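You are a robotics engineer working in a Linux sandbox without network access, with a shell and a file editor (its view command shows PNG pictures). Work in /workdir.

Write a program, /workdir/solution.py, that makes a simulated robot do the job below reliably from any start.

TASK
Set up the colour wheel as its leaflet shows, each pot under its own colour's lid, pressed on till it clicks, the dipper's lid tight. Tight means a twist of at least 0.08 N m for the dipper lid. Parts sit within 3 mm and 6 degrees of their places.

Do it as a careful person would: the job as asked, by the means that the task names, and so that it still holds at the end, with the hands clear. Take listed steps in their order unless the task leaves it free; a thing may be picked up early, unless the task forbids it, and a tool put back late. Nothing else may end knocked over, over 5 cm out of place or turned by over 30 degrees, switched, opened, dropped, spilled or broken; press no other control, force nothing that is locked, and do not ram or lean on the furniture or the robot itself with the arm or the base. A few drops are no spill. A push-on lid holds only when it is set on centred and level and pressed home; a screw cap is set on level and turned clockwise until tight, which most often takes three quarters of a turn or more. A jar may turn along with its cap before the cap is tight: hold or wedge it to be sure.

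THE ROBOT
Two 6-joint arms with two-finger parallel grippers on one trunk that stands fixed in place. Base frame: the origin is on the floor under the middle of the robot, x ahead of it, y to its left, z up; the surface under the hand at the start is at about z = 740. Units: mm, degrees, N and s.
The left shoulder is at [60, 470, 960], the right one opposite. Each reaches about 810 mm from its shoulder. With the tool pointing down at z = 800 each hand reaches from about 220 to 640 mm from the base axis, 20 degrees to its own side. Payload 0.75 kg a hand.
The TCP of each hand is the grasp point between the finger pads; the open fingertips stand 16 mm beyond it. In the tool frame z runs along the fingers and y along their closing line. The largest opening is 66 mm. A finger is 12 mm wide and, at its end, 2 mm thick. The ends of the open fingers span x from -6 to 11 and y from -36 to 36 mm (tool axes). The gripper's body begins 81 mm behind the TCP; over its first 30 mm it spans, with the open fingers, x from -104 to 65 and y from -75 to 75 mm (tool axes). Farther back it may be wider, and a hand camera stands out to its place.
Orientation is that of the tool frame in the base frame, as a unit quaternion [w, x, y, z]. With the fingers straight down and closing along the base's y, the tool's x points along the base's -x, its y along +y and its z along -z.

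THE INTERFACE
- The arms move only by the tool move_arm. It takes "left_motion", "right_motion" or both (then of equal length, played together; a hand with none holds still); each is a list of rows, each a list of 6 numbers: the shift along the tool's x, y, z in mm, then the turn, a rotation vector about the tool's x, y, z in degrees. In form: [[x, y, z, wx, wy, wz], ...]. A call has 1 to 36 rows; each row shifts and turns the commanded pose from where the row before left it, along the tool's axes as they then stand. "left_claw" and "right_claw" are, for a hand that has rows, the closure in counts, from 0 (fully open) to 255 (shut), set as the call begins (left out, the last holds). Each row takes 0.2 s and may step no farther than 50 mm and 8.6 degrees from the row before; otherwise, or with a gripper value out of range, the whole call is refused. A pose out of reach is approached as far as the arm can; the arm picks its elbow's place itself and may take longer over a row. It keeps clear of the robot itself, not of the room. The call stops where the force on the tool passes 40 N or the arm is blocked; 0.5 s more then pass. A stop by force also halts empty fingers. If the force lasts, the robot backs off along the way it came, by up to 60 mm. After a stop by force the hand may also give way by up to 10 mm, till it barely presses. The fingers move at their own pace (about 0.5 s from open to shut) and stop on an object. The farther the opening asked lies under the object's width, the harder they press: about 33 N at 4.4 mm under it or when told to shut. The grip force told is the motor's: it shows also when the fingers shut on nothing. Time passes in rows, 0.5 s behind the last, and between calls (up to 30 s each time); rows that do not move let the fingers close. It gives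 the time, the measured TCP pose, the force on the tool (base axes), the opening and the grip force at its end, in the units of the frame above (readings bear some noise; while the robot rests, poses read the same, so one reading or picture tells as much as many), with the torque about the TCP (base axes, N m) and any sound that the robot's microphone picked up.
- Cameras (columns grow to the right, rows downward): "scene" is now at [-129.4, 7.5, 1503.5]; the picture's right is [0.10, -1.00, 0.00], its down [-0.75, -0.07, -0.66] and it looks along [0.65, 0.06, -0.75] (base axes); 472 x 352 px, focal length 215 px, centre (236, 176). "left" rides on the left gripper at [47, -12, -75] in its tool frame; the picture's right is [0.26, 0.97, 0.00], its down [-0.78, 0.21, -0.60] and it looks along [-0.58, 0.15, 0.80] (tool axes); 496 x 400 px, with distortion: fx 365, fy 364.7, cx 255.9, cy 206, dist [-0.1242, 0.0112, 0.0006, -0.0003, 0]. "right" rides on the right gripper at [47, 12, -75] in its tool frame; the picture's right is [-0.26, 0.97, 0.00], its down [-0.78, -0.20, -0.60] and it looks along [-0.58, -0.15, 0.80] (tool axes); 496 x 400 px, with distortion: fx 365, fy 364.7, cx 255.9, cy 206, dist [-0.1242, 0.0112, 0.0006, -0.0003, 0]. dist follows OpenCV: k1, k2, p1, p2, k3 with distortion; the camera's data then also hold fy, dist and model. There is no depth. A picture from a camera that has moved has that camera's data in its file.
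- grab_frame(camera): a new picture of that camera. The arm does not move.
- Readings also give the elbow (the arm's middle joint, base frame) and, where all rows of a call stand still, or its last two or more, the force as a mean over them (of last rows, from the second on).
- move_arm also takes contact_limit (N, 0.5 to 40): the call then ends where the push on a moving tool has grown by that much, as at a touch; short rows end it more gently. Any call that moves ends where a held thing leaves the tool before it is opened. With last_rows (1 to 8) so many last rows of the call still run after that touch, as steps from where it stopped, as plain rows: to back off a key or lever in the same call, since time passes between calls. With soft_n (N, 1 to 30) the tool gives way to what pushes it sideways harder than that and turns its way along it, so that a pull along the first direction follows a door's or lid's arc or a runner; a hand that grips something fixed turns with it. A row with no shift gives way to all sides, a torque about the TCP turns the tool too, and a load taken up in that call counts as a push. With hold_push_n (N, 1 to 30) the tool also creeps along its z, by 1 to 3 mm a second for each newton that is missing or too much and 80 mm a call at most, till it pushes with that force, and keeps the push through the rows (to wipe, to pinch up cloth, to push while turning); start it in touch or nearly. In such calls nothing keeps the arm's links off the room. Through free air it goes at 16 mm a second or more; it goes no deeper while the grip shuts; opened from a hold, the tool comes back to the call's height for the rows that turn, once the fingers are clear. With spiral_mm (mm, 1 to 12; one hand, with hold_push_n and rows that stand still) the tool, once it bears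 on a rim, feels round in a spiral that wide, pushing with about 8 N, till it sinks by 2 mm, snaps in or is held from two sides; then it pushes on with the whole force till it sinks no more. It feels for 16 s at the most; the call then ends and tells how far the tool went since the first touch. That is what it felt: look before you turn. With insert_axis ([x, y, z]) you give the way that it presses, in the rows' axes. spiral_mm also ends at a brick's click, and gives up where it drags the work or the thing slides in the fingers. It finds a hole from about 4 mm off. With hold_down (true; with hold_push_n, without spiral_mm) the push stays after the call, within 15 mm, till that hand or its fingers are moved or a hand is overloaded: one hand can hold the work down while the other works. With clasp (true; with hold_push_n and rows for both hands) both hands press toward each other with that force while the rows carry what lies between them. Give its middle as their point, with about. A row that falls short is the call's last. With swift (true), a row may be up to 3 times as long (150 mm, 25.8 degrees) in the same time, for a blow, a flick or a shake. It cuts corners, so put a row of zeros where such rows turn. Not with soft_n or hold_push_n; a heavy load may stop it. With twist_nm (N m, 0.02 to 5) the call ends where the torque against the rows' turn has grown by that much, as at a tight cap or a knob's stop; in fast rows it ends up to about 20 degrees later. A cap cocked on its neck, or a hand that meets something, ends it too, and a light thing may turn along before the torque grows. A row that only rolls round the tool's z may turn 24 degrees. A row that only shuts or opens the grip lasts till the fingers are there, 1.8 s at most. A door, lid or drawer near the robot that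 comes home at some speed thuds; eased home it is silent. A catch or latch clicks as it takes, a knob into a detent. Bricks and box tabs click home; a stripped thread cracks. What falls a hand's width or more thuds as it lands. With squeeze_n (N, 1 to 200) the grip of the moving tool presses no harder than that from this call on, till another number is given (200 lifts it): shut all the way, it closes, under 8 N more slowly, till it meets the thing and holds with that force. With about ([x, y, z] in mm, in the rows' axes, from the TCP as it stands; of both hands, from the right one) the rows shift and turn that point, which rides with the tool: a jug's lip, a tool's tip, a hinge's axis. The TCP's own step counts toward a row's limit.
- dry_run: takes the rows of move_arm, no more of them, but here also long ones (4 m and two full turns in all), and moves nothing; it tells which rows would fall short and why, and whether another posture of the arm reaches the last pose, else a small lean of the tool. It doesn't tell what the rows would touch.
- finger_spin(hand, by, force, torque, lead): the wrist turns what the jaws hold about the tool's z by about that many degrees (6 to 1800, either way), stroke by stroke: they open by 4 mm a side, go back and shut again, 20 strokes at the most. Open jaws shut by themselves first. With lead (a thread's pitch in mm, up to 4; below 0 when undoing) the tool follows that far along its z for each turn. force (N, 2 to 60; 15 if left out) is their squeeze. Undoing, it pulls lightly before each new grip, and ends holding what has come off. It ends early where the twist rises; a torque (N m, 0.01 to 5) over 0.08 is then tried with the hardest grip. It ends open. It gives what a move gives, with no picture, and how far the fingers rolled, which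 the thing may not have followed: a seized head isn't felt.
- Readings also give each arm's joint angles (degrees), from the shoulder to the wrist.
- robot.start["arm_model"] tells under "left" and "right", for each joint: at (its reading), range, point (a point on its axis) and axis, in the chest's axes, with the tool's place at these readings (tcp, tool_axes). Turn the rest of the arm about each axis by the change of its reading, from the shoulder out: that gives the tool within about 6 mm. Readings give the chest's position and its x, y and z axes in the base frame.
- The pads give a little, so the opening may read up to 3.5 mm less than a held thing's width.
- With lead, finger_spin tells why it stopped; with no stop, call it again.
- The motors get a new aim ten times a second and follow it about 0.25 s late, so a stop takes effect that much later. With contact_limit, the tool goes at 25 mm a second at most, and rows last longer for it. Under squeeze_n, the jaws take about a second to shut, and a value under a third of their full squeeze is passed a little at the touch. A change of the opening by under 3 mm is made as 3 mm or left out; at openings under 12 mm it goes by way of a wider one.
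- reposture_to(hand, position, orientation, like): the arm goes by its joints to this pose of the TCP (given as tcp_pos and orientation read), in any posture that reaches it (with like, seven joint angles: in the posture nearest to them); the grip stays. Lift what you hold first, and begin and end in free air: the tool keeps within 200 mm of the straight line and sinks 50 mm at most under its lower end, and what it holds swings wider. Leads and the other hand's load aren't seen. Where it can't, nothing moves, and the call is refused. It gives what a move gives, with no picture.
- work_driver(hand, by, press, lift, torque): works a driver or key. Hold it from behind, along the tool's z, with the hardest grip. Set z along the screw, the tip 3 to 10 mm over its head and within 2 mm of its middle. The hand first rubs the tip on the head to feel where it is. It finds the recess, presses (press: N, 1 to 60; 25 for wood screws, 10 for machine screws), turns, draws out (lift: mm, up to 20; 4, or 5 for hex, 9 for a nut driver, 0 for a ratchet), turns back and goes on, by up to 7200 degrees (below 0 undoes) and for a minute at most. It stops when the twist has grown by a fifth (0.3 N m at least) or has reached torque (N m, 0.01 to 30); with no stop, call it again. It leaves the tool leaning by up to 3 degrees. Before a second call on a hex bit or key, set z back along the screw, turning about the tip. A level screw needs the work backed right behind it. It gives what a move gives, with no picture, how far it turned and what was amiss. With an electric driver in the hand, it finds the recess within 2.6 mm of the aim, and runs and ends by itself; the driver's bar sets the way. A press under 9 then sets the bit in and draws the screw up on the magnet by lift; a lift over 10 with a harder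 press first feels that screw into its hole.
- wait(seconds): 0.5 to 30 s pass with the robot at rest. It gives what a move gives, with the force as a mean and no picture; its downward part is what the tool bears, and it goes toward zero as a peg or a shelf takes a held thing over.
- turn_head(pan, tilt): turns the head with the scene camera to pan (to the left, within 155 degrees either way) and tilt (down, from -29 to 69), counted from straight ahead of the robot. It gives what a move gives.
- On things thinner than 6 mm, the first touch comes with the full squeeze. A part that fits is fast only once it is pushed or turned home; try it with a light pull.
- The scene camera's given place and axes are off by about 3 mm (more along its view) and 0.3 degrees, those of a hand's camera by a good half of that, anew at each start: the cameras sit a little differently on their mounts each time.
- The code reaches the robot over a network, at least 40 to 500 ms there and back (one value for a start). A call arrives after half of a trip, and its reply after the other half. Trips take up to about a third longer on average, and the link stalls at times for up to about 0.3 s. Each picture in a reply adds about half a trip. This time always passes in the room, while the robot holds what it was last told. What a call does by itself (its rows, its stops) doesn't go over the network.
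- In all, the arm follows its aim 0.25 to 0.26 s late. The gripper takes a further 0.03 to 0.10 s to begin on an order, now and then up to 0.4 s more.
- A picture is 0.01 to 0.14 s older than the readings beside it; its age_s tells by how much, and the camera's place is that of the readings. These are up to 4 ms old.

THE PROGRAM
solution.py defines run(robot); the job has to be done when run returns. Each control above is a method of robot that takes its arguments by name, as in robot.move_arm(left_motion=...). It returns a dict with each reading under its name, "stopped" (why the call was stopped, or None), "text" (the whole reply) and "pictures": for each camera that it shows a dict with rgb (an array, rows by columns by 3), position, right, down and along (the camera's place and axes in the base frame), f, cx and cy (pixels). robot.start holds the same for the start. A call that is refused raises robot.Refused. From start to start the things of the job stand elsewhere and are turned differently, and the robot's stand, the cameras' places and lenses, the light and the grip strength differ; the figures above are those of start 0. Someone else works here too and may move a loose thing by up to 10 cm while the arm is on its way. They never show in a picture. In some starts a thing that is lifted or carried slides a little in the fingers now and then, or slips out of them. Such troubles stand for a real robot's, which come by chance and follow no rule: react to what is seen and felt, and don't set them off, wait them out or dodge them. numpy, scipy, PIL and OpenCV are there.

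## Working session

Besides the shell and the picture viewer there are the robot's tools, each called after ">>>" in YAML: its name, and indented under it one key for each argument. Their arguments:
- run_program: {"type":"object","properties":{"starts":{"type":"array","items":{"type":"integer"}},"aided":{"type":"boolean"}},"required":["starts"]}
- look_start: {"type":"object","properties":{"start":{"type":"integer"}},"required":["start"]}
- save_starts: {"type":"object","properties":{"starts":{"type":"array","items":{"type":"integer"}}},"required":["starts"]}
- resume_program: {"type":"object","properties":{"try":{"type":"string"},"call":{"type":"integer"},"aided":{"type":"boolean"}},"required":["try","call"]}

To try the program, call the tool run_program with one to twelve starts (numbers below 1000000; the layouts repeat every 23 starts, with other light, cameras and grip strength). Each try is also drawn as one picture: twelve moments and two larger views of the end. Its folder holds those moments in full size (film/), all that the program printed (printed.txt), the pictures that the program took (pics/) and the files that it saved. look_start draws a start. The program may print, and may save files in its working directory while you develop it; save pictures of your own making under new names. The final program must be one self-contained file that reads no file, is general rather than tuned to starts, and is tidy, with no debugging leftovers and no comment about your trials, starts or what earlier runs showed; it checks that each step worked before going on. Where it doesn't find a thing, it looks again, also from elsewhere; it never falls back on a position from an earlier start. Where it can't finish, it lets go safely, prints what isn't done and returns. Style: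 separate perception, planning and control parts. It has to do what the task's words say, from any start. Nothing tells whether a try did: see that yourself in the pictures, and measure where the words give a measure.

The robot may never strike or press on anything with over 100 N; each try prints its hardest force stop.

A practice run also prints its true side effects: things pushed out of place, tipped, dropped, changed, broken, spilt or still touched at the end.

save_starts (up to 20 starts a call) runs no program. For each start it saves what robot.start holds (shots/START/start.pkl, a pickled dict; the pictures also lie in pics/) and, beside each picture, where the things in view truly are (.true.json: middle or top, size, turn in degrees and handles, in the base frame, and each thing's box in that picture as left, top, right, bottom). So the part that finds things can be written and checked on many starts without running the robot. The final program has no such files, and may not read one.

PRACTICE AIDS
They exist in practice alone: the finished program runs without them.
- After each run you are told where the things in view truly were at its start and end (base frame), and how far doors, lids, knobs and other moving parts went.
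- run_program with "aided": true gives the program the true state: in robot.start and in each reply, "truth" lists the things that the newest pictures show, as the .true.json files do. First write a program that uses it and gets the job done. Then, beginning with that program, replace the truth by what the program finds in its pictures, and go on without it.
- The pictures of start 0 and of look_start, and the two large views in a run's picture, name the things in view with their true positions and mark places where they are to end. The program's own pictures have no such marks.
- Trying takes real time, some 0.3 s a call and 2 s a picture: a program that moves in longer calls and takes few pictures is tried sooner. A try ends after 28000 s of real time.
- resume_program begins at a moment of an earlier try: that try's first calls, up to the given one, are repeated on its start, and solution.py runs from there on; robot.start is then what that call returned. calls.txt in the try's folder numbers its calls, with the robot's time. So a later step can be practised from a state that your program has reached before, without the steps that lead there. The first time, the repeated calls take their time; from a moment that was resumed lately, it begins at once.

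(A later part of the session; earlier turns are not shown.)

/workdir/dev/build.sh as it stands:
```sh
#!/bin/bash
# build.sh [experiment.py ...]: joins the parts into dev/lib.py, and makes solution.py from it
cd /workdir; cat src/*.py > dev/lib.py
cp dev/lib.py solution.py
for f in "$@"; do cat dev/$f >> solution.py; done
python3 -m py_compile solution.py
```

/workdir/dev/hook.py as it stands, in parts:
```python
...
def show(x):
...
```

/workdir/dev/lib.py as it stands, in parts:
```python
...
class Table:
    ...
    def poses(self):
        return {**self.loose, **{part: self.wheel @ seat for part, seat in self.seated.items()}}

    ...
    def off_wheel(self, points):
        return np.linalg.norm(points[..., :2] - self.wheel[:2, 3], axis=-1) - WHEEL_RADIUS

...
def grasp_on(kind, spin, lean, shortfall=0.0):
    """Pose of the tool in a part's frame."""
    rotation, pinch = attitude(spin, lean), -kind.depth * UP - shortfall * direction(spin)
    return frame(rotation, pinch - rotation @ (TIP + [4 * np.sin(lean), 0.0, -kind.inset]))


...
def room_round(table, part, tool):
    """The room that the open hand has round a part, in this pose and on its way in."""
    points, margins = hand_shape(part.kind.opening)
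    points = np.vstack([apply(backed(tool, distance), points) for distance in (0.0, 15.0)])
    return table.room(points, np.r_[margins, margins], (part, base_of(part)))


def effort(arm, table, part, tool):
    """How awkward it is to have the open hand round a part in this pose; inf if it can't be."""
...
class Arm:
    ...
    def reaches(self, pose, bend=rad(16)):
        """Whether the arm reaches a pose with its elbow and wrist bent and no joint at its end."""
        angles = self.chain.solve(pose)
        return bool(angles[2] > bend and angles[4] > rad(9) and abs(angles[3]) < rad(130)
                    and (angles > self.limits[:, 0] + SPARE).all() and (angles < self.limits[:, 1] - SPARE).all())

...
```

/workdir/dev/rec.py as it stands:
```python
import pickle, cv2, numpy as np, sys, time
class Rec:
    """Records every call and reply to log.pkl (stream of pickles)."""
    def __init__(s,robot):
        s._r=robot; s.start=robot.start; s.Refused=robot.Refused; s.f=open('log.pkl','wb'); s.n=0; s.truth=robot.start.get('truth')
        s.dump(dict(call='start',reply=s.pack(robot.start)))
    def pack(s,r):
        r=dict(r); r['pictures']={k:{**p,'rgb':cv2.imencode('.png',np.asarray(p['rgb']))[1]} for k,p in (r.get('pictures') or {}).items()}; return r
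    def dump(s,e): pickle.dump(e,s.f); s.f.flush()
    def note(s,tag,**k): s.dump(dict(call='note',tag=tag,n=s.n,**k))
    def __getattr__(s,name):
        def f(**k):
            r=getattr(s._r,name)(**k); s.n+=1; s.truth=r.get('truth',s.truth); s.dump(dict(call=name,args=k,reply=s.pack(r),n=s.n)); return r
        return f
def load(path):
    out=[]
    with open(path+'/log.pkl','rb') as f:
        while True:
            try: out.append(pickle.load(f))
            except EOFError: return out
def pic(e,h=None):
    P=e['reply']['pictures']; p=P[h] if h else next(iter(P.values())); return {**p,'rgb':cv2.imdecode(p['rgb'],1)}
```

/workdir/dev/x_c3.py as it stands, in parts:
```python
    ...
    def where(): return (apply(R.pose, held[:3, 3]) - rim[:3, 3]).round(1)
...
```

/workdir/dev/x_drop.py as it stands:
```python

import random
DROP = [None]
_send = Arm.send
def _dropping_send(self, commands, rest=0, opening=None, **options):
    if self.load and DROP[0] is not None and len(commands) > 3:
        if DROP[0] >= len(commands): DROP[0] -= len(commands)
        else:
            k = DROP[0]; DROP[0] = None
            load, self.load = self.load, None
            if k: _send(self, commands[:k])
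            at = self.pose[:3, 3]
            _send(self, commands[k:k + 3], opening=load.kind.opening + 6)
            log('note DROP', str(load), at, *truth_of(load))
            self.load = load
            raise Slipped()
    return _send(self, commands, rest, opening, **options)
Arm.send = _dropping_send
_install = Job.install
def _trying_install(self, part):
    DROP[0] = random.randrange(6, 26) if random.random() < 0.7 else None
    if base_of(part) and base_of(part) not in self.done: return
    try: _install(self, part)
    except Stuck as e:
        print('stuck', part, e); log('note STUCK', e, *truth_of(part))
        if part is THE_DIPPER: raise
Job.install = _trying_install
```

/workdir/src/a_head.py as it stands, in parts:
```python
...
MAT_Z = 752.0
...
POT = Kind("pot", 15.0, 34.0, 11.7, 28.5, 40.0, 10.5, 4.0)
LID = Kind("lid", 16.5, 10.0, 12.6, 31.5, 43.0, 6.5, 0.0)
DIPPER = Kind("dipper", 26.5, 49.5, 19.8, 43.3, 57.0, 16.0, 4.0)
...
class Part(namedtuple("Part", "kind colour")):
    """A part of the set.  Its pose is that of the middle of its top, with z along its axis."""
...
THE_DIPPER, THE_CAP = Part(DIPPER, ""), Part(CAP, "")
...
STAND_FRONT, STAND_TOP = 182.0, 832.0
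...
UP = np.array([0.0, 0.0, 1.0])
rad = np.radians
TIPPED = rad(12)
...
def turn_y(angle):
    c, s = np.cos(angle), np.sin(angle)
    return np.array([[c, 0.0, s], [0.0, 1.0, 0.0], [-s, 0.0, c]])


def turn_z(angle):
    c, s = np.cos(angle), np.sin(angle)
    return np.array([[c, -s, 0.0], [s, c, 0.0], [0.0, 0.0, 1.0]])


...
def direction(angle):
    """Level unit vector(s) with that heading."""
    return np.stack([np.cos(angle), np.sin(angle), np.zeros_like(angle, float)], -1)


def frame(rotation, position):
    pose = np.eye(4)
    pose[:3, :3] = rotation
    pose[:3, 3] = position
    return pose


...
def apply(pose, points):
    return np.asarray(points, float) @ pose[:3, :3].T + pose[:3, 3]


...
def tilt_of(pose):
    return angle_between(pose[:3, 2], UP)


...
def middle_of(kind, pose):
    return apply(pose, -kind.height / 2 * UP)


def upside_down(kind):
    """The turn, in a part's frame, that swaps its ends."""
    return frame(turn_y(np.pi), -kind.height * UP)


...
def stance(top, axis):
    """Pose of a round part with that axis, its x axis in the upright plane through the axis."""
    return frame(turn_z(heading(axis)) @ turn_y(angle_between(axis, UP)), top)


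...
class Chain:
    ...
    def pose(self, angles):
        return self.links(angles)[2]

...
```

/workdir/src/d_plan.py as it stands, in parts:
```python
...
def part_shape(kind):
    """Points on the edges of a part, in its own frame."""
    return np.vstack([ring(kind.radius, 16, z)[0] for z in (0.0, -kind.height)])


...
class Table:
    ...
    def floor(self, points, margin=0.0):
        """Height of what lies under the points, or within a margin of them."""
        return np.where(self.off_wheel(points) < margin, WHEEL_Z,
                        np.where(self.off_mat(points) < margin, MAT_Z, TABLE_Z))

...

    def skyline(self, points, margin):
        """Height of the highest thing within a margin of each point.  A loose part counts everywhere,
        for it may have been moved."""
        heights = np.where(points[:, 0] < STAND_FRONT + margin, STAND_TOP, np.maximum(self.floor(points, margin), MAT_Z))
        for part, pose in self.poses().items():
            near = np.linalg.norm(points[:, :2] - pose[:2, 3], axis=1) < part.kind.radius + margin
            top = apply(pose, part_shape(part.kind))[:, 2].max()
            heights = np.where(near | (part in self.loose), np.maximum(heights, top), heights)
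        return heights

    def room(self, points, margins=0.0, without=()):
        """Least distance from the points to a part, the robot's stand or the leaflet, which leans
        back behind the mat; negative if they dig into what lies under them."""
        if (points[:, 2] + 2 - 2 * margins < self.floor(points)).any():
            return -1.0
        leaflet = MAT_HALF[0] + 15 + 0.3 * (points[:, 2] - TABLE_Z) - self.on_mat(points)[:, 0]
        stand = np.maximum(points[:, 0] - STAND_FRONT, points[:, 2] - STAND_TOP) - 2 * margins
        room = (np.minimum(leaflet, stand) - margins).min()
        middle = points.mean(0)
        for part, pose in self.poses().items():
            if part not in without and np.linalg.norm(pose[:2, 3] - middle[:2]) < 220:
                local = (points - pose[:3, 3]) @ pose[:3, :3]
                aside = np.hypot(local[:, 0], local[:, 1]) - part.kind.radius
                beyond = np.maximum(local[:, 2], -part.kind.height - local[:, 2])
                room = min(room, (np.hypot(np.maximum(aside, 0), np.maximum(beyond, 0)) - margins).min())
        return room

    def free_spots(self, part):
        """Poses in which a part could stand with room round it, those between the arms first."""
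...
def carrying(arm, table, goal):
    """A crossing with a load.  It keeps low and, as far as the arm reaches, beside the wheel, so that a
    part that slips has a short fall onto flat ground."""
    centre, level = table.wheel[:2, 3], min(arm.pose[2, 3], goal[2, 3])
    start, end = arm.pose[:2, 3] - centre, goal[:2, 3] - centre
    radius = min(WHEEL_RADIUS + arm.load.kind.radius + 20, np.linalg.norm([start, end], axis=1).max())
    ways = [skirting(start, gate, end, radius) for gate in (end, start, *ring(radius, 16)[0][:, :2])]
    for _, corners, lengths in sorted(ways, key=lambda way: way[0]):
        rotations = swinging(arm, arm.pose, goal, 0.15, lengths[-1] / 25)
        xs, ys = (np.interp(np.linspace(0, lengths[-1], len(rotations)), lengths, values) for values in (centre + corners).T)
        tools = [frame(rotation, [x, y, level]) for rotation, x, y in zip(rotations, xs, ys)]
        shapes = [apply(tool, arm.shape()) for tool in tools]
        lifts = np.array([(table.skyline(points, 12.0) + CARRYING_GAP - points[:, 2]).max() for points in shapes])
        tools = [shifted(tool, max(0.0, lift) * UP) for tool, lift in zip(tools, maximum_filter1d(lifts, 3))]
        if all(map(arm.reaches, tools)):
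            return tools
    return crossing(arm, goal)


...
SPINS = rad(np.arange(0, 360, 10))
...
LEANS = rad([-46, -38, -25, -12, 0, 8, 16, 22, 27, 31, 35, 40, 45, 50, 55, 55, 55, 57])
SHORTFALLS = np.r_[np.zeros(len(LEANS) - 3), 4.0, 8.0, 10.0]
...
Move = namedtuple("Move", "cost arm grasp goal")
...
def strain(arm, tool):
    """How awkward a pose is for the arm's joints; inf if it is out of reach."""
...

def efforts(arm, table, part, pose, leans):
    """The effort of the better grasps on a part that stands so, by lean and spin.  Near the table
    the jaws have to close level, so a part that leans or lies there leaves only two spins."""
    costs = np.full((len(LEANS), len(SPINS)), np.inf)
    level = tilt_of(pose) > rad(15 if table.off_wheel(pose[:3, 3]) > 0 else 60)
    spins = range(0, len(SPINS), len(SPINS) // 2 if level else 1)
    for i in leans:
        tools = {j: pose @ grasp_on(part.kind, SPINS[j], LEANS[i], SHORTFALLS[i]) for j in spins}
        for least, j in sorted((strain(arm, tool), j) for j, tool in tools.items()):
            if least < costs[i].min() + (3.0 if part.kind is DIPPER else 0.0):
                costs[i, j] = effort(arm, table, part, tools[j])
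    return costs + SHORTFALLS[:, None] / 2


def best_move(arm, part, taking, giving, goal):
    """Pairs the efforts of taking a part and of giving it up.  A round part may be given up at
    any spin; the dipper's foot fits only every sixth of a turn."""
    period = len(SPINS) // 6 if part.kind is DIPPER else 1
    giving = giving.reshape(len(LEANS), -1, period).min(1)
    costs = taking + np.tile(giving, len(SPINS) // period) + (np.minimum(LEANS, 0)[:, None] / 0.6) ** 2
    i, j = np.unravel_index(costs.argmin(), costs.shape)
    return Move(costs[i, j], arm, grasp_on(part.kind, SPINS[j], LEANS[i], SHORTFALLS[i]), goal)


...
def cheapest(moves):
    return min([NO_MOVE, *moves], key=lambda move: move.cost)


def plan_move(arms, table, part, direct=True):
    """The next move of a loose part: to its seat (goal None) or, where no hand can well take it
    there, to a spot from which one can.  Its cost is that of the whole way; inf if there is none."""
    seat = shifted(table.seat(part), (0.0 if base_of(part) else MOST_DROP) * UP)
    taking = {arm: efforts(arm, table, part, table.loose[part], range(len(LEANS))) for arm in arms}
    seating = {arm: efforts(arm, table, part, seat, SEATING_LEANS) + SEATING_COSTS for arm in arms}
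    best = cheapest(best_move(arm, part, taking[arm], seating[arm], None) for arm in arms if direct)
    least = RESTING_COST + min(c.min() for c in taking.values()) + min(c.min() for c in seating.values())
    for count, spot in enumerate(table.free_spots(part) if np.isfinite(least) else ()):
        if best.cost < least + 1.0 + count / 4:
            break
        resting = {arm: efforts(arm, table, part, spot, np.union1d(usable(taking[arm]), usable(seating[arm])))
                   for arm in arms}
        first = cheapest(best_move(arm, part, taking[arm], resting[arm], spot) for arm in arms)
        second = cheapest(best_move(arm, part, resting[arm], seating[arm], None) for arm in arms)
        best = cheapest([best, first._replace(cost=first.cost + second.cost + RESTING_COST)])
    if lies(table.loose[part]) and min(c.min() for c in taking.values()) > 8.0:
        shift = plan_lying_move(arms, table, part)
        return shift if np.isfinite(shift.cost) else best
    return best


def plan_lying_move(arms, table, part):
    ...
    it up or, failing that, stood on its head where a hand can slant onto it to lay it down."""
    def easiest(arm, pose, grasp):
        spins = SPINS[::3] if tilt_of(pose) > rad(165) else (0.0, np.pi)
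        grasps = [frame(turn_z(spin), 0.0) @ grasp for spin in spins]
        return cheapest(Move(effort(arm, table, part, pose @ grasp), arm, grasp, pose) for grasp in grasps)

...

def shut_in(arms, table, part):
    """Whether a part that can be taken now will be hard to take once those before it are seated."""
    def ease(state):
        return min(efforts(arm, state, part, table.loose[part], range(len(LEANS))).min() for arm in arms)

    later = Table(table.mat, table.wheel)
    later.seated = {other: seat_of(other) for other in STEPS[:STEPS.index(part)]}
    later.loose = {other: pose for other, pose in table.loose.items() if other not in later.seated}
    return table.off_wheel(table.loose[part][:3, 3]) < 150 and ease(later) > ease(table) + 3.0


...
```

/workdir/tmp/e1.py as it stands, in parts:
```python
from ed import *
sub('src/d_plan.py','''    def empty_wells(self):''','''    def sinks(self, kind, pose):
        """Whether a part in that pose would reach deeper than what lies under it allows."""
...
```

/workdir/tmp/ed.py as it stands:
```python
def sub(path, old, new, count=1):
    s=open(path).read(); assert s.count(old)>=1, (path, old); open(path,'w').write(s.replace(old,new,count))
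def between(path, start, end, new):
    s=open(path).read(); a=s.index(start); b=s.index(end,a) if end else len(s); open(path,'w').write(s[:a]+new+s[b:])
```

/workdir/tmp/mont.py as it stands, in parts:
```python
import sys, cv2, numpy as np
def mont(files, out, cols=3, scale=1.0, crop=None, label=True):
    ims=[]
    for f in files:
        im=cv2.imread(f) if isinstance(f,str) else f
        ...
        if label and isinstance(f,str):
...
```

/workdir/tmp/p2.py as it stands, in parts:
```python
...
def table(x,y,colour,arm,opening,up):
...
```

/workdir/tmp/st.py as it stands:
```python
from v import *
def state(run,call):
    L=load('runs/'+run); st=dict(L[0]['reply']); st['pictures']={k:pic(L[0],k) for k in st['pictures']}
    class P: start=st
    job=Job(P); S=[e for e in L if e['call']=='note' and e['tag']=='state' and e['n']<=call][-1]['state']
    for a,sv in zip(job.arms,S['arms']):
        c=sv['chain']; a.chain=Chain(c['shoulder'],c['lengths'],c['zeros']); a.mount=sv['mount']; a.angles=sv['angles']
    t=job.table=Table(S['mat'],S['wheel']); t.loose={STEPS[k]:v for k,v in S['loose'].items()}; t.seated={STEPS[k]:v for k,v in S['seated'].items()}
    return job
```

```bash
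cd /workdir && cat src/c_parts.py
```

```text
# ======================================================================================
# Perception: the parts
# ======================================================================================

HUES = np.array([53.0, 22.0, 1.0, 329.0, 270.0, 229.0, 183.0, 104.0])
SWINGS = rad([5, -5, 10, -10, 16, -16, 23, -23, 31, -31])

Sighting = namedtuple("Sighting", "part eye pose quality")


def facing(view, pose):
    """The camera as seen from a part: its direction across the part's axis, and the sine of its
    height above the part's top."""
    toward = unit(apply(inverse(pose), view.eye))
    return unit(toward * [1, 1, 0]), toward[2]


def silhouette(view, pose, radius, top, bottom, change):
    """The edges of a cylinder about a part's axis that stand against what lies behind it."""
    eye, outline = apply(inverse(pose), view.eye), Outline()
    points, outward = ring(radius, 60)
    for height, way in ((top, 1), (bottom, -1)):
        keep = (outward @ eye > radius) != (way * (eye[2] - height) > 0)
        outline.add(points[keep] + height * UP, np.cross(UP, outward[keep]), outward[keep] + way * UP, change)
    if np.hypot(*eye[:2]) > abs(eye[2]):
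        for out in direction(heading(eye) + np.array([1, -1]) * np.arccos(radius / np.hypot(*eye[:2]))):
            outline.add(radius * out + np.arange(bottom + 2, top - 1, 2.0)[:, None] * UP, UP, out, change)
    return outline


def pot_outline(view, pose):
    """The paint's edge in the top, which blur draws in from afar; for a pot that lies or is seen
    from low down, also the edges round its side."""
    if overturned(pose):
        return silhouette(view, pose, PAINT_RADIUS, -NECK_HEIGHT, -PAINT_DEPTH, ANY)
    near, rise = facing(view, pose)
    outline, lying = Outline(), tilt_of(pose) > rad(45)
    if rise > (0.3 if lying else 0.15):
        outline.add_circle(0.0, POT.face - 0.0025 * max(0.0, np.linalg.norm(pose[:3, 3] - view.eye) - 140), 48, WHITER)
    if lying or rise <= 0.15:
        side = np.cross(UP, near)
        angles = rad(np.linspace(-60, 60, 16))[:, None]
        arc = near * np.cos(angles) + side * np.sin(angles)
        outline.add(NECK_RADIUS * arc - NECK_HEIGHT * UP, np.cross(UP, arc), UP, WHITER)
        if rise < 0.6:
            outline.add(PAINT_RADIUS * arc - PAINT_DEPTH * UP, np.cross(UP, arc), -UP, WHITER)
            for out in (side, -side):
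                outline.add(PAINT_RADIUS * out + near - np.linspace(9, 29, 14)[:, None] * UP, UP, out, WHITER)
    return outline


def lid_outline(view, pose):
    """The edge of the coloured top; for a lid that is tipped far, also those of its white body."""
    _, rise = facing(view, pose)
    upright = tilt_of(pose) < rad(45) and rise > 0.15
    outline = Outline() if upright else silhouette(view, pose, LID.radius, 0.0, -LID.height, ANY)
    if rise < -0.3:
        outline.add_circle(-LID.height * UP, HOLLOW_RADIUS, 48, BRIGHTER)
    return outline.add_circle(0.0, LID.face, 48, WHITER) if rise > 0.15 else outline


def tipped_dipper_outline(view, pose):
    """The rim, the sides of the body and, if it lies, the edges of those flats of the foot that face the camera."""
    near, rise = facing(view, pose)
    outline = Outline().add_circle(0.0, RIM_RADII[1], 40, ANY, lambda outward: (outward @ near > 0) | (rise > 0.1))
    for out in (np.cross(UP, near), np.cross(near, UP)):
        outline.add(DIPPER.width / 2 * out + 2 * near - np.linspace(9, 32, 8)[:, None] * UP, UP, out, ANY)
    for normal in direction(np.arange(6 if lies(pose) else 0) * np.pi / 3):
        along, foot = np.cross(UP, normal), HEX_APOTHEM * normal - DIPPER.height * UP
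        if normal @ unit(apply(inverse(pose), view.eye) - foot) > 0.1:
            for height in HEX_HEIGHTS:
                outline.add(foot + height * UP + np.linspace(-11, 11, 8)[:, None] * along, along, UP, ANY)
            for end in HEX_APOTHEM * np.tan(np.pi / 6) * np.array([along, -along]):
                outline.add(foot + end + np.linspace(4, 13, 4)[:, None] * UP, UP, end, ANY)
    return outline


def dipper_outline(view, pose):
    """The edges of the rim and, from close by, of the shoulder under it."""
    if tilt_of(pose) > rad(27):
        return tipped_dipper_outline(view, pose)
    near, _ = facing(view, pose)
    distance = np.linalg.norm(pose[:3, 3] - view.eye)
    return (Outline().add_circle(0.0, RIM_RADII[0], 60, ANY)
            .add_circle(0.0, RIM_RADII[1], 60, ANY, lambda outward: (outward @ near < 0.0) | (distance < 110))
            .add_circle(-SHOULDER_DEPTH * UP, DIPPER.width / 2, 60, ANY, lambda outward: (outward @ near > 0.3) & (distance < 160)))


def cap_outline(view, pose):
    return silhouette(view, pose, CAP.radius, 0.0, 0.5 - CAP.height, BRIGHTER)


OUTLINES = {POT: pot_outline, LID: lid_outline, DIPPER: dipper_outline, CAP: cap_outline}


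def fit_part(view, kind, guess, reach, doubt=None):
    """Fits a part that is within `reach` mm of a guessed pose; without a doubt, a resting one."""
    scale = view.focal[0] / np.linalg.norm(guess[:3, 3] - view.eye)
    spans = [round(reach * scale / 1.7 ** k) for k in range(6) if reach * scale / 1.7 ** k > 3] + [3, 2]
    slack = scale * (1.0 if kind.height > kind.radius and tilt_of(guess) > rad(45) else 0.35)
    doubt = resting_doubt(guess) if doubt is None else doubt
    return fit_outline([view], guess, OUTLINES[kind], spans, doubt, slack=max(1.0, slack))


def resting_doubt(pose):
    """How far from a guess a part may be that lies, leans or stands."""
    if lies(pose):
        return doubt_of(5, 0.5, 0.5, 15)
    return doubt_of(5, 3, 6, 0.01) if tilt_of(pose) > rad(4) else doubt_of(5, 0.5, 0.3, 0.01)


def ways_to_rest(view, table, kind, pixel):
    """The poses in which a part's top could show round a pixel: upright or, for a lid, leaning
    down from an edge."""
    ways = []
    for level in (WHEEL_Z, MAT_Z, TABLE_Z):
        top = view.on_level(pixel, level + kind.height)
        if table.floor(top, 4.0) >= level >= table.floor(top, kind.radius - 10):
            ways.append(frame(np.eye(3), top))
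    points, outward = ring(kind.radius + 4, 24)
    levels = table.floor(view.on_level(pixel, MAT_Z + kind.height / 2) + points)
    if kind.height < kind.radius and np.ptp(levels) > 0:
        downhill = unit((levels.mean() - levels) @ outward)
        ways.append(stance(view.on_level(pixel, levels.min() + kind.height + kind.radius / 2.3), UP + 0.6 * downhill))
    return ways


def colours_at(view, pose, points):
    """The picture's colours at those points of a part that are in view."""
    points = apply(pose, points)
    return view.sample(view.project(points))[view.shows(points)]


def hsv_of(colour):
    return cv2.cvtColor(np.float32([[colour]]), cv2.COLOR_RGB2HSV)[0, 0]


def colour_index(hue):
    return np.abs(wrap(np.asarray(hue)[..., None] - HUES, 360)).argmin(-1)


def paint_and_white(view, kind, pose):
    """Colours seen on a pot's or lid's paint, and on its white rim."""
    near, rise = facing(view, pose)
    if rise > 0.5 or kind is LID:
        return colours_at(view, pose, ring(8.0, 16)[0]), colours_at(view, pose, ring(1.09 * kind.face, 24)[0])
    arc = np.array([turn_z(angle) @ near for angle in rad(np.arange(-40, 41, 10))])
    return (colours_at(view, pose, PAINT_RADIUS * arc - 18 * UP), colours_at(view, pose, NECK_RADIUS * arc - 3 * UP))


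def colour_of(view, kind, pose):
    """The colour of a pot or lid in that pose; None unless paint lies beside white there."""
    paint, white = paint_and_white(view, kind, pose)
    if min(len(paint), len(white)) < 4:
        return None
    paint, white = np.median(paint, 0), white[white.min(1).argsort()[-len(white) // 3]]
    (hue, saturation, _), tinge = hsv_of(paint), hsv_of(white)[1]
    if saturation > 0.14 and tinge < min(0.3, 0.6 * saturation) and white.min() > max(120, paint.min() + 30):
        return COLOURS[colour_index(hue)]
    return None


def kind_by_rim(view, pose, face):
    """Whether a coloured top of that radius has a lid's broad white rim or a pot's narrow one."""
    paint, *rim = (colours_at(view, pose, ring(share * face, 32)[0]).min(1) for share in (0.7, 1.06, 1.12, 1.18))
    white = np.percentile(np.concatenate(rim), 90)
    return POT if white - np.percentile(rim[-1], 35) > 0.26 * (white - np.median(paint)) else LID


def patches(view, masks, areas, level):
    """Middles, in pixels, of the compact patches in some masks whose area in mm² is in a range."""
    found = []
    for mask in masks:
        _, _, stats, middles = cv2.connectedComponentsWithStats((mask & (view.open > 0)).astype(np.uint8), connectivity=4)
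        compact = (stats[:, 4] > 80) & (stats[:, 4] > 0.45 * stats[:, 2] * stats[:, 3])
        for size, middle in zip(stats[1:, 4][compact[1:]], middles[1:][compact[1:]]):
            sight = view.on_level(middle, level) - view.eye
            area = size * (sight @ view.pose[:3, 2] / view.focal[0]) ** 2
            if areas[0] < area < areas[1] and all(np.linalg.norm(middle - other) > 4 for other in found):
                found.append(middle)
    return found


def standing_at(view, table, pixel, height):
    """The point on a pixel's line of sight that is that high above what lies under it."""
    for level in (WHEEL_Z, MAT_Z, TABLE_Z):
        point = view.on_level(pixel, level + height)
        if table.floor(point) >= level:
            return point


def sight_standing(view, table, pixel):
    """Sightings of a pot or lid whose top shows round a pixel."""
    found = []
    for kind in (POT, LID):
        for guess in ways_to_rest(view, table, kind, pixel):
            fit = fit_part(view, kind, guess, 4.0)
            colour = colour_of(view, kind, fit.pose) if fit.in_view > 42 and fit.share > 0.65 else None
            if colour and kind_by_rim(view, fit.pose, kind.face) is kind:
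                found.append(Sighting(Part(kind, colour), view.eye, fit.pose, fit.share))
    return found


def sight_lying(view, table, pixel):
    """Sightings of a lying pot whose side shows round a pixel."""
    middle = standing_at(view, table, pixel, POT.radius)
    axes = direction(rad(np.arange(0, 360, 5)))
    around = view.sample(view.project(middle + 8 * UP + np.arange(12.0, 22.0)[:, None, None] * axes))
    whiteness = (2 * around.min(2) - around.max(2)).max(0)
    axis = axes[gaussian_filter1d(whiteness, 4, mode="wrap").argmax()]
    fit = fit_part(view, POT, stance(middle + 22 * axis, axis), 5.0)
    colour = colour_of(view, POT, fit.pose) if fit.matched > 36 and fit.share > 0.65 else None
    return [Sighting(Part(POT, colour), view.eye, fit.pose, 0.6 * fit.share)] if colour else []


def sight_painted(view, table):
    """The pots and lids in a view."""
    hue, saturation, value = cv2.split(cv2.cvtColor(cv2.GaussianBlur(view.image, (0, 0), 0.7), cv2.COLOR_RGB2HSV))
    index = np.where(value > 40, colour_index(np.arange(361))[hue.astype(int)], -1)
    masks = [(index == k) & (saturation > least) for least in (0.62, 0.48, 0.34, 0.22, 0.13) for k in range(len(HUES))]
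    found = []
    for pixel in patches(view, masks, (200, 1300), WHEEL_Z):
        if table.holds(view.on_level(pixel, WHEEL_Z)):
            found += sight_standing(view, table, pixel) or sight_lying(view, table, pixel)
    return found


def sight_cap(view, table):
    """Sightings of the black lid."""
    value = cv2.GaussianBlur(view.image, (0, 0), 1.0).max(2)
    found = []
    for pixel in patches(view, [value < most for most in (60, 80, 100, 120)], (1100, 3000), MAT_Z):
        middle = standing_at(view, table, pixel, CAP.height / 2)
        if table.holds(middle):
            fit = fit_part(view, CAP, frame(np.eye(3), middle + CAP.height / 2 * UP), 6.0, doubt_of(5, 1, 5, 0.01))
            if fit.matched > 28 and fit.share > 0.6:
                found.append(Sighting(THE_CAP, view.eye, fit.pose, fit.matched / 56))
    return found


def search_rim(view, centre, reach):
    """The likeliest place for the dipper's rim near a centre and on its level: a round edge about
    a bright, colourless inside.  Gives its score, about 0.7 at best, and the place."""
    plan = Overhead(view, centre, reach + 32, 0.6)
    radius = np.linalg.norm(plan.offsets(30), axis=2)
    brighter = plan.contrast(np.log(plan.colours.min(2) + 10), radius < 17, abs(radius - 25) < 4, 0.7)
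    tinge = plan.mean(1 - plan.colours.min(2) / (plan.colours.max(2) + 1), radius < 10)[0]
    likely = np.clip(0.8 + 4 * brighter, 0, 1) * np.clip(2.8 - 10 * tinge, 0, 1)
    return plan.peak(plan.roundness(18.2, 20.6) * np.maximum(likely, 0.8 * (reach < 20)), reach)


def sight_dipper(view, table):
    score, middle = search_rim(view, view.on_level(view.centre, MAT_Z + DIPPER.height), 140)
    if score < 0.42 or not table.holds(middle):
        return []
    guess = frame(np.eye(3), standing_at(view, table, view.project(middle), DIPPER.height))
    return [Sighting(THE_DIPPER, view.eye, fit_part(view, DIPPER, guess, 1.0).pose, score)]


def sight_parts(view, table):
    """Sightings of the parts that aren't seated yet."""
    view = view.without([apply(table.wheel @ seat, part_shape(part.kind)) for part, seat in table.seated.items()])
    found = sight_painted(view, table)
    found += [] if THE_CAP in table.seated else sight_cap(view, table)
    found += [] if THE_DIPPER in table.seated else sight_dipper(view, table)
    return [sighting for sighting in found if sighting.part not in table.seated]


def mistaken(sighting, poses):
    """Whether a sighting shows the top of another part, of the same colour, whose pose is known."""
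    sight = unit(sighting.pose[:3, 3] - sighting.eye)
    return any(part != sighting.part and part.colour == sighting.part.colour
               and np.linalg.norm(np.cross(sight, pose[:3, 3] - sighting.eye)) < 10 for part, pose in poses.items())


def agree(sightings):
    """The pose of each part on which most sightings agree."""
    def support(one):
        return one.quality / 2 + sum(other.quality for other in sightings if other.part == one.part
                                     and np.linalg.norm(other.pose[:3, 3] - one.pose[:3, 3]) < 8
                                     and angle_between(other.pose[:3, 2], one.pose[:3, 2]) < rad(15))

    poses = {}
    for sighting in sorted(sightings, key=support, reverse=True):
        if sighting.part not in poses and not mistaken(sighting, poses):
            poses[sighting.part] = sighting.pose
    return poses


def bears_colour(view, part, pose):
    """Whether a part's own colour shows where it would in that pose, as it is or in the light on its rim."""
    if not part.colour or (part.kind is LID and facing(view, pose)[1] < 0.15):
        return True
    paint, white = paint_and_white(view, part.kind, pose)
    hues = [hsv_of(paint.mean(0) / light)[0] for light in (1.0, white.max(0, initial=1.0))] if len(paint) else []
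    return any(abs(wrap(hue - HUES[COLOURS.index(part.colour)], 360)) < 35 for hue in hues)


def best_fit(view, part, guesses, doubt):
    """The pose of a part that is close to the first guess or else to another; None if it isn't."""
    fits = []
    for guess in guesses:
        fits.append(fit_part(view, part.kind, guess, 2.0 if part.kind is DIPPER else 4.0, doubt))
        if fits[0].share > 0.8 or fits[-1].share > 0.9:
            break
    fit = max(fits, key=lambda fit: fit.matched * (1.08 if fit is fits[0] else 1.0))
    if angle_between(fit.pose[:3, 2], guesses[0][:3, 2]) > rad(4):
        fit = fit_part(view, part.kind, fit.pose, 1.0, doubt)
    return fit.pose if fit.matched >= 18 and fit.share > 0.55 and bears_colour(view, part, fit.pose) else None


def recognise(view, part, guess, doubt=None):
    """The pose of a part that is expected within about 8 mm of a guess; None if it isn't there."""
    if part.kind is DIPPER and tilt_of(guess) < rad(12):
        [likely] = likely_poses([view], DIPPER, [middle_of(DIPPER, guess)], [guess[:3, 2]], square_grid(8, 0.5).reshape(-1, 3))
        score, middle = search_rim(view, likely[:3, 3], 1.3)
        return fit_part(view, DIPPER, frame(guess[:3, :3], middle), 1.0, doubt).pose if score > 0.25 else None
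    return best_fit(view, part, [guess, *(shifted(guess, offset) for offset in ring(6.0, 6)[0])], doubt)


def recognise_held(view, part, tool, guess):
    """The pose of a part between the fingers.  They centre it, but it may have slid along them or
    swung about the line between the pads.  None if it isn't seen."""
    pinch = apply(tool, TIP - [0.0, 0.0, part.kind.inset + 2])
    forward = np.cross(tool[:3, 1], UP)
    guesses = [shifted(guess, ahead * forward - slide * UP) for ahead in (0.0, 3.0, -3.0, 6.0, -6.0) for slide in (0.0, 3.0, 6.0, 9.0)]
    guesses += [frame(turn(swing * tool[:3, 1]), pinch) @ shifted(guess, -pinch) for swing in SWINGS]
    doubt = np.kron(np.eye(2), guess[:3, :3] @ turn_z(heading(guess[:3, :3].T @ tool[:3, 1])))
    return best_fit(view, part, guesses, doubt * np.r_[1.0, 3.0, 3.0, rad([1.0 if part.kind is DIPPER else 2.0, 0.8, 0.01])])


def orient_dipper(sights):
    """The heading of a flat of the dipper's foot, from (view, pose)s of the standing dipper."""
    spins = rad(np.arange(0, 60, 0.5))
    normals = direction(spins[:, None] + np.arange(6) * np.pi / 3)[:, :, None]
    edges = HEX_APOTHEM * normals + np.linspace(-12, 12, 12)[:, None] * np.cross(UP, normals)
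    scores = np.zeros(len(spins))
    for view, pose in sights:
        near = normals @ unit((view.eye - pose[:3, 3]) * [1, 1, 0]) > 0.1
        for height in HEX_HEIGHTS:
            points = pose[:3, 3] + edges + (height - DIPPER.height) * UP
            inside, outside = (view.sample(view.project(points + step * normals).reshape(len(spins), -1, 2)).mean(2)
                               for step in (-0.7, 0.7))
            drop = np.tanh(5 * np.log((inside + 10) / (outside + 10))).reshape(points.shape[:3])
            scores += (drop * near * view.shows(points.reshape(len(spins), -1, 3)).reshape(drop.shape)).sum((1, 2))
    return spins[gaussian_filter1d(scores, 3, mode="wrap").argmax()]
```

```bash
cd /workdir && for c in "23 362" "23 524" "24 308" "24 2276" "25 385" "25 523" "34 518"; do set -- $c; awk -v n=$2 '$1<=n && $1>=n-3' runs/035_start$1/trace.txt | cut -c1-200 | tail -6; echo; done; cat tmp/v.py | head -40
```

```text
 362     plan pink pot [413.1 130.7 763.9]<92.0@-135 Move(inf None lean None goal None)
 362     plan pink pot [413.1 130.7 763.9]<92.0@-135 Move(inf None lean None goal None)
 362     plan pink pot [413.1 130.7 763.9]<92.0@-135 Move(inf None lean None goal None)
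 362  note STUCK no hand can take the pink pot to its place ([424.0, 142.0, 767.0], 90, -45.0)
 362  > install red pot
 362   > carry red pot

 524     plan yellow pot [530.4  84.1 783.7]<90.0@-171 Move(inf None lean None goal None)
 524     plan yellow pot [530.4  84.1 783.7]<90.0@-171 Move(inf None lean None goal None)
 524     plan yellow pot [530.4  84.1 783.7]<90.0@-171 Move(inf None lean None goal None)
 524  note STUCK no hand can take the yellow pot to its place ([548.0, 87.0, 784.0], 90, -81.0)
 524  > install green pot
 524   > carry green pot

 308     plan pink pot [ 468.1 -155.2  764.2]<13.5@-178 Move(inf None lean None goal None)
 308     plan pink pot [ 468.1 -155.2  764.2]<13.5@-178 Move(inf None lean None goal None)
 308     plan pink pot [ 468.1 -155.2  764.2]<13.5@-178 Move(inf None lean None goal None)
 308  note STUCK no hand can take the pink pot to its place ([376.0, 92.0, 755.0], 90, -175.0)
 308  > install red pot
 308   > carry red pot

2276    plan orange lid [565.2 -90.9 768.6]<45.1@-57 Move(inf None lean None goal None)
2276    > make_room orange lid
2276     plan orange lid [565.2 -90.9 768.6]<45.1@-57 Move(inf None lean None goal None)
2276     plan orange lid [565.2 -90.9 768.6]<45.1@-57 Move(inf None lean None goal None)
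2276     plan orange lid [565.2 -90.9 768.6]<45.1@-57 Move(inf None lean None goal None)
2276  note STUCK no hand can take the orange lid to its place ([566.0, -87.0, 766.0], 42, -161.0)

 385     plan pink pot [318.1 -43.3 752.3]<10.8@-155 Move(inf None lean None goal None)
 385     plan pink pot [318.1 -43.3 752.3]<10.8@-155 Move(inf None lean None goal None)
 385     plan pink pot [318.1 -43.3 752.3]<10.8@-155 Move(inf None lean None goal None)
 385  note STUCK no hand can take the pink pot to its place ([464.0, 109.0, 780.0], 82, -84.0)
 385  > install red pot
 385   > carry red pot

 523     plan yellow pot [562.7  47.2 783.1]<82.4@-133 Move(inf None lean None goal None)
 523     plan yellow pot [562.7  47.2 783.1]<82.4@-133 Move(inf None lean None goal None)
 523     plan yellow pot [562.7  47.2 783.1]<82.4@-133 Move(inf None lean None goal None)
 523  note STUCK no hand can take the yellow pot to its place ([577.0, 58.0, 780.0], 81, -45.0)
 523  > install green pot
 523   > carry green pot

 518    plan dipper [377.  135.4 757.2]<36.9@145 Move(inf None lean None goal None)
 518    > make_room dipper
 518     plan dipper [377.  135.4 757.2]<36.9@145 Move(inf None lean None goal None)
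 518     plan dipper [377.  135.4 757.2]<36.9@145 Move(inf None lean None goal None)
 518     plan dipper [377.  135.4 757.2]<36.9@145 Move(inf None lean None goal None)
 518  note STUCK no hand can take the dipper to its place ([511.0, -41.0, 789.0], 23, -148.0)

import sys; sys.path.insert(0,'dev'); sys.path.insert(0,'tmp')
from lib import *
from rec import load,pic
from mont import mont
np.set_printoptions(precision=2,suppress=True,linewidth=220)
def shots(run):
    L=load(run); out=[]
    for p,e in zip(L,L[1:]):
        if e['call']=='note' and 'camera' in e and p['call']=='grab_frame':
            v=View(pic(p),e['camera']); v.tag=e['tag']; v.n=e['n']; v.note=e; v.truth=p['reply'].get('truth')
            if 'tool' in e: v.hide_fingers(e['tool'],e['opening']); v.tool=e['tool']
            out.append(v)
    return out
def crop(v,centre,half=70,scale=3,lines=(),label=None):
    c=np.round(v.project(np.array(centre,float)[None])[0]).astype(int)
    im=cv2.copyMakeBorder(v.image[...,::-1].astype(np.uint8),500,500,500,500,0)
    c=np.clip(c,-300,700)
    im=im[500+c[1]-half:500+c[1]+half,500+c[0]-half:500+c[0]+half]
    im=cv2.resize(im,None,fx=scale,fy=scale,interpolation=cv2.INTER_CUBIC)
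    for pts in lines:
        for p in (v.project(pts)-c+half+0.5)*scale-0.5: cv2.circle(im,tuple(np.round(p*16).astype(int)),10,(0,0,255),-1,cv2.LINE_AA,4)
    if label: cv2.putText(im,label,(3,14),0,0.5,(0,0,255),1)
    return im
def part_named(name):
    if name=='water dipper': return THE_DIPPER
    if name=='dipper lid': return THE_CAP
    w=name.split()
    if name.endswith('paint pot'): return Part(POT,w[0])
    if name.endswith('pot lid'): return Part(LID,w[0])
def true_pose(e):
    p=part_named(e['name']); t=rad(e['tilt']); ax=np.array([-np.sin(t),0,np.cos(t)])
    c=np.array(e['centre'],float)
    if t<0.05: return frame(turn_z(rad(e['yaw'])),[c[0],c[1],e['foot_top_z'][0]+p.kind.height])
    return stance(c+ax*p.kind.height/2,ax)
def layout(s):
    import json
    T={}
    for c in ('scene','left','right'):
        for e in json.load(open('shots/%d/pics/000_%s.true.json'%(s,c)))['things']: T[e['name']]=e
    w=T['colour wheel disc']
```

```bash
cd /workdir && cat > tmp/d1.py <<'EOF'
from st import *
import time
CASES=[('035_start23',362,Part(POT,'pink'),[413.1,130.7,763.9],92,-135),('035_start23',524,Part(POT,'yellow'),[530.4,84.1,783.7],90,-171),
('035_start24',2276,Part(LID,'orange'),[565.2,-90.9,768.6],45.1,-57),('035_start25',523,Part(POT,'yellow'),[562.7,47.2,783.1],82.4,-133)]
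def case(k):
    run,call,part,top,tilt,hd=CASES[k]
    job=state(run,call); job.table.loose[part]=stance(np.array(top),turn_z(rad(hd))@turn_y(rad(tilt))@UP)
    return job,part
if __name__=='__main__':
  for k in range(len(CASES)):
    job,part=case(k); t=job.table; pose=t.loose[part]; kind=part.kind
    print(part,'wheel',t.wheel[:3,3],'mid',middle_of(kind,pose),'off',t.off_wheel(middle_of(kind,pose)),'near',[(str(p),round(np.linalg.norm(q[:2,3]-middle_of(kind,pose)[:2]))) for p,q in t.poses().items() if p!=part and np.linalg.norm(q[:2,3]-middle_of(kind,pose)[:2])<60])
    for depth in ([4,10.5,17,24,29] if kind is POT else [2,5,8]):
      best=[]
      for lean in range(-170,180,10):
        for spin in range(0,360,10):
            g=grasp_on(kind._replace(depth=depth),rad(spin),rad(lean))
            for arm in job.arms:
                tool=pose@g
                if tool[2,2]<-0.3 and arm.reaches(tool):
                    best.append((effort(arm,t,part,tool),round(room_round(t,part,tool),1),arm.hand,lean,spin))
      best.sort(); print(' depth',depth,len(best),[tuple(round(x,1) if isinstance(x,float) else x for x in b) for b in best[:4]], 'maxroom',max(b[1] for b in best))
EOF
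python3 tmp/d1.py 2>&1 | sed 's/np.float64//g'
```

```text
pink pot wheel [509.49  59.7  767.89] mid [425.11 142.71 764.49] off 16.164574081292642 near [('purple pot', 60)]
 depth 4 265 [((6.8), (2.1), 'left', 100, 20), (inf, (-1.3), 'left', -100, 200), (inf, -1.0, 'left', -160, 170), (inf, -1.0, 'left', -160, 180)] maxroom 2.1
 depth 10.5 257 [((6.4), (2.2), 'left', 90, 20), (inf, (-2.9), 'left', 130, 20), (inf, (-1.6), 'left', 120, 20), (inf, (-1.4), 'left', -120, 200)] maxroom 2.2
 depth 17 252 [(inf, (-2.9), 'left', 130, 20), (inf, (-2.9), 'left', 140, 20), (inf, (-1.6), 'left', 120, 20), (inf, (-1.3), 'left', -120, 200)] maxroom -0.2
 depth 24 243 [(inf, (-2.9), 'left', 130, 20), (inf, (-2.9), 'left', 140, 20), (inf, (-1.3), 'left', -120, 200), (inf, (-1.3), 'left', -110, 200)] maxroom -1.0
 depth 29 243 [(inf, (-2.9), 'left', 140, 20), (inf, (-1.6), 'left', -110, 210), (inf, (-1.6), 'left', -100, 210), (inf, (-1.6), 'left', 100, 30)] maxroom -1.0
yellow pot wheel [509.05  60.01 769.05] mid [547.19  86.76 783.7 ] off -55.617287796046206 near [('dipper', 47), ('dipper lid', 48)]
 depth 4 148 [(inf, (-2.9), 'left', -40, 200), (inf, (-1.6), 'left', -60, 170), (inf, (-1.6), 'left', -50, 160), (inf, (-1.6), 'left', -50, 170)] maxroom -0.3
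 depth 10.5 141 [(inf, (-2.9), 'left', -40, 200), (inf, (-1.9), 'left', -50, 160), (inf, (-1.9), 'left', -40, 170), (inf, (-1.9), 'left', -40, 180)] maxroom -0.3
 depth 17 135 [((2.4), (5.6), 'left', -100, 210), ((3.3), (4.2), 'left', -90, 210), ((4.3), (3.1), 'left', -90, 200), ((5.5), (4.1), 'left', 100, 30)] maxroom 5.7
 depth 24 125 [((0.5), (9.9), 'left', -90, 200), ((1.0), (10.5), 'left', -90, 210), ((1.1), (5.8), 'left', -80, 200), ((1.1), (7.6), 'left', -80, 210)] maxroom 12.6
 depth 29 116 [((0.3), (10.6), 'left', -80, 200), ((0.6), (9.3), 'left', -80, 190), ((0.7), (14.5), 'left', -90, 200), ((1.0), (15.3), 'left', -90, 210)] maxroom 17.6
orange lid wheel [508.32   8.04 768.97] mid [563.27 -87.93 765.07] off 8.3923089858894 near [('orange pot', 48)]
 depth 2 113 [((0.4), (51.5), 'right', 40, 30), ((0.6), (47.4), 'right', 50, 30), ((0.7), (46.3), 'right', 40, 40), ((0.9), (52.6), 'right', 30, 40)] maxroom 60.1
 depth 5 115 [((0.4), (49.7), 'right', 40, 30), ((0.6), (45.9), 'right', 50, 30), ((0.7), (44.1), 'right', 40, 40), ((0.9), (50.7), 'right', 30, 40)] maxroom 58.6
 depth 8 117 [((0.4), (48.1), 'right', 40, 30), ((0.6), (43.2), 'right', 50, 30), ((0.7), (41.9), 'right', 40, 40), ((0.9), (48.9), 'right', 30, 40)] maxroom 57.2
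yellow pot wheel [508.24  59.76 769.02] mid [574.19  59.52 780.85] off -36.24376513137756 near [('orange pot', 50)]
 depth 4 125 [((10.6), (1.0), 'left', -110, 210), ((13.1), (2.1), 'left', 120, 30), (inf, (-1.9), 'left', -80, 210), (inf, (-1.9), 'left', -60, 200)] maxroom 2.1
 depth 10.5 117 [((3.0), (7.2), 'left', -110, 210), ((7.1), (2.2), 'left', -100, 210), ((7.3), (3.3), 'left', 110, 30), ((7.5), (3.4), 'left', -100, 200)] maxroom 8.4
 depth 17 106 [((5.2), (9.8), 'left', -100, 200), ((6.0), (2.9), 'left', -90, 200), ((6.3), (4.4), 'left', 100, 20), (inf, (-2.6), 'right', -30, 170)] maxroom 9.8
 depth 24 96 [((2.0), (9.8), 'left', -90, 200), ((5.4), (10.9), 'left', 100, 20), ((5.8), (3.2), 'left', 90, 20), ((6.2), (2.7), 'left', -80, 200)] maxroom 16.7
 depth 29 86 [((2.0), (6.6), 'left', -80, 200), ((2.1), (14.8), 'left', -90, 200), ((2.3), (8.1), 'left', 90, 20), ((6.4), (15.7), 'left', 100, 20)] maxroom 21.6
```

```bash
cd /workdir && cat > tmp/e2.py <<'EOF'
from ed import *
sub('src/c_parts.py','tilt_of(guess) < rad(12)','tilt_of(guess) < TIPPED')
between('src/d_plan.py','    def skyline(self','    def room(self','''    def skyline(self, points):
        """Height of the highest thing near each point.  Loose parts get the wider berth."""
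        heights = np.where(points[:, 0] < STAND_FRONT + 12, STAND_TOP, np.maximum(self.floor(points, 12.0), MAT_Z))
        for part, pose in self.poses().items():
            distances = np.linalg.norm((points - middle_of(part.kind, pose))[:, :2], axis=1)
            near = distances < part.kind.radius + (28 if part in self.loose else 12)
            heights = np.maximum(heights, near * apply(pose, part_shape(part.kind))[:, 2].max())
        return heights

''')
sub('src/d_plan.py','table.skyline(points, 12.0)','table.skyline(points)')
between('src/d_plan.py','def efforts(arm','def best_move','''def spin_costs(table, pose):
    """What each spin of a grasp costs.  Near the table the jaws should close level, which leaves
    only two good spins for a part that leans or lies there."""
    level = rad(15 if table.off_wheel(pose[:3, 3]) > 0 else 60) < tilt_of(pose) < rad(165)
    return 10.0 * level * (np.abs(np.sin(SPINS)) > 0.01)


def efforts(arm, table, part, pose, leans):
    """The effort of the better grasps on a part that stands so, by lean and spin."""
    costs, extras = np.full((len(LEANS), len(SPINS)), np.inf), spin_costs(table, pose)
    for i in leans:
        tools = [pose @ grasp_on(part.kind, spin, LEANS[i], SHORTFALLS[i]) for spin in SPINS]
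        for least, j in sorted((strain(arm, tool) + extras[j], j) for j, tool in enumerate(tools)):
            if least < costs[i].min() + (3.0 if part.kind is DIPPER else 0.0):
                costs[i, j] = effort(arm, table, part, tools[j]) + extras[j]
    return costs + SHORTFALLS[:, None] / 2


''')
sub('src/d_plan.py','''    there, to a spot from which one can.  Its cost is that of the whole way; inf if there is none."""
''','''    there, to a spot from which one can.  Its cost is that of the whole way; inf if there is none.
    A tipped dipper is stood up first, for only then does the turn of its foot show."""
    direct = direct and not (part is THE_DIPPER and tilt_of(table.loose[part]) > TIPPED)
''')
between('src/d_plan.py','    def easiest(arm, pose, grasp):','def shut_in','''    def easiest(arm, pose, grasp, most_extra=0.0):
        options = [(extra, frame(turn_z(spin), 0.0) @ grasp) for spin, extra in zip(SPINS, spin_costs(table, pose))
                   if extra <= most_extra]
        return cheapest(Move(effort(arm, table, part, pose @ grasp) + extra, arm, grasp, pose) for extra, grasp in options)

    def handiest(poses, grasp, count):
        moves = [cheapest(easiest(arm, pose, grasp) for arm in arms) for pose in poses]
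        return [move for move in sorted(moves, key=lambda move: move.cost)[:count] if move.arm]

    kind, spots, under = part.kind, table.free_spots(part), upside_down(part.kind)
    lying = [stance(spot[:3, 3] + (kind.radius - kind.height) * UP, -direction(yaw))
             for spot in spots for yaw in rad([-60, -30, 0, 30, 60])]
    next_moves = handiest(lying, grasp_on(kind, 0.0, rad(-38)), 12)
    next_moves += [move._replace(cost=move.cost + 30.0)
                   for move in handiest([spot @ under for spot in spots[:20]], under @ grasp_on(kind, 0.0, rad(52)), 4)]
    grasps = [grasp_on(kind._replace(depth=depth), 0.0, lean) for lean in rad([-105, -90, -75, -60, 75, 90, 105])
              for depth in np.arange(kind.depth, 0.7 * kind.height, 6.5)]
    grasps += [under @ grasp_on(kind, 0.0, lean) for lean in rad([-40, 0, 20, 35, 45, 52])]
    takes = [(easiest(arm, table.loose[part], grasp, np.inf), grasp) for arm in arms for grasp in grasps]
    return cheapest(take._replace(cost=take.cost + easiest(take.arm, later.goal, grasp).cost + later.cost, goal=later.goal)
                    for take, grasp in takes if take.arm for later in next_moves)


''')
EOF
python3 tmp/e2.py && dev/build.sh hook.py x_drop.py && cat > tmp/d2.py <<'EOF'
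from d1 import *
for k in range(len(CASES)):
    job,part=case(k); t0=time.time(); m=plan_move(job.arms,job.table,part)
    print(part,m.cost,m.arm and m.arm.hand,m.arm and np.degrees(np.arccos(-m.grasp[2,2])),m.goal is not None and (m.goal[:3,3],np.degrees(tilt_of(m.goal))),time.time()-t0)
EOF
python3 tmp/d2.py
```

```text
pink pot 22.69658701242626 left 90.00000000000001 (array([345.35,  99.76, 755.  ]), np.float64(90.0)) 2.6632964611053467
yellow pot 17.0415886444721 left 89.99999999999999 (array([555.9 , 259.03, 767.  ]), np.float64(90.0)) 0.8664906024932861
orange lid 12.28151445596145 right 27.00000000000001 False 0.11810708045959473
yellow pot 18.466813114378688 left 89.99999999999999 (array([551.62, 260.94, 767.  ]), np.float64(90.0)) 0.7490715980529785
```

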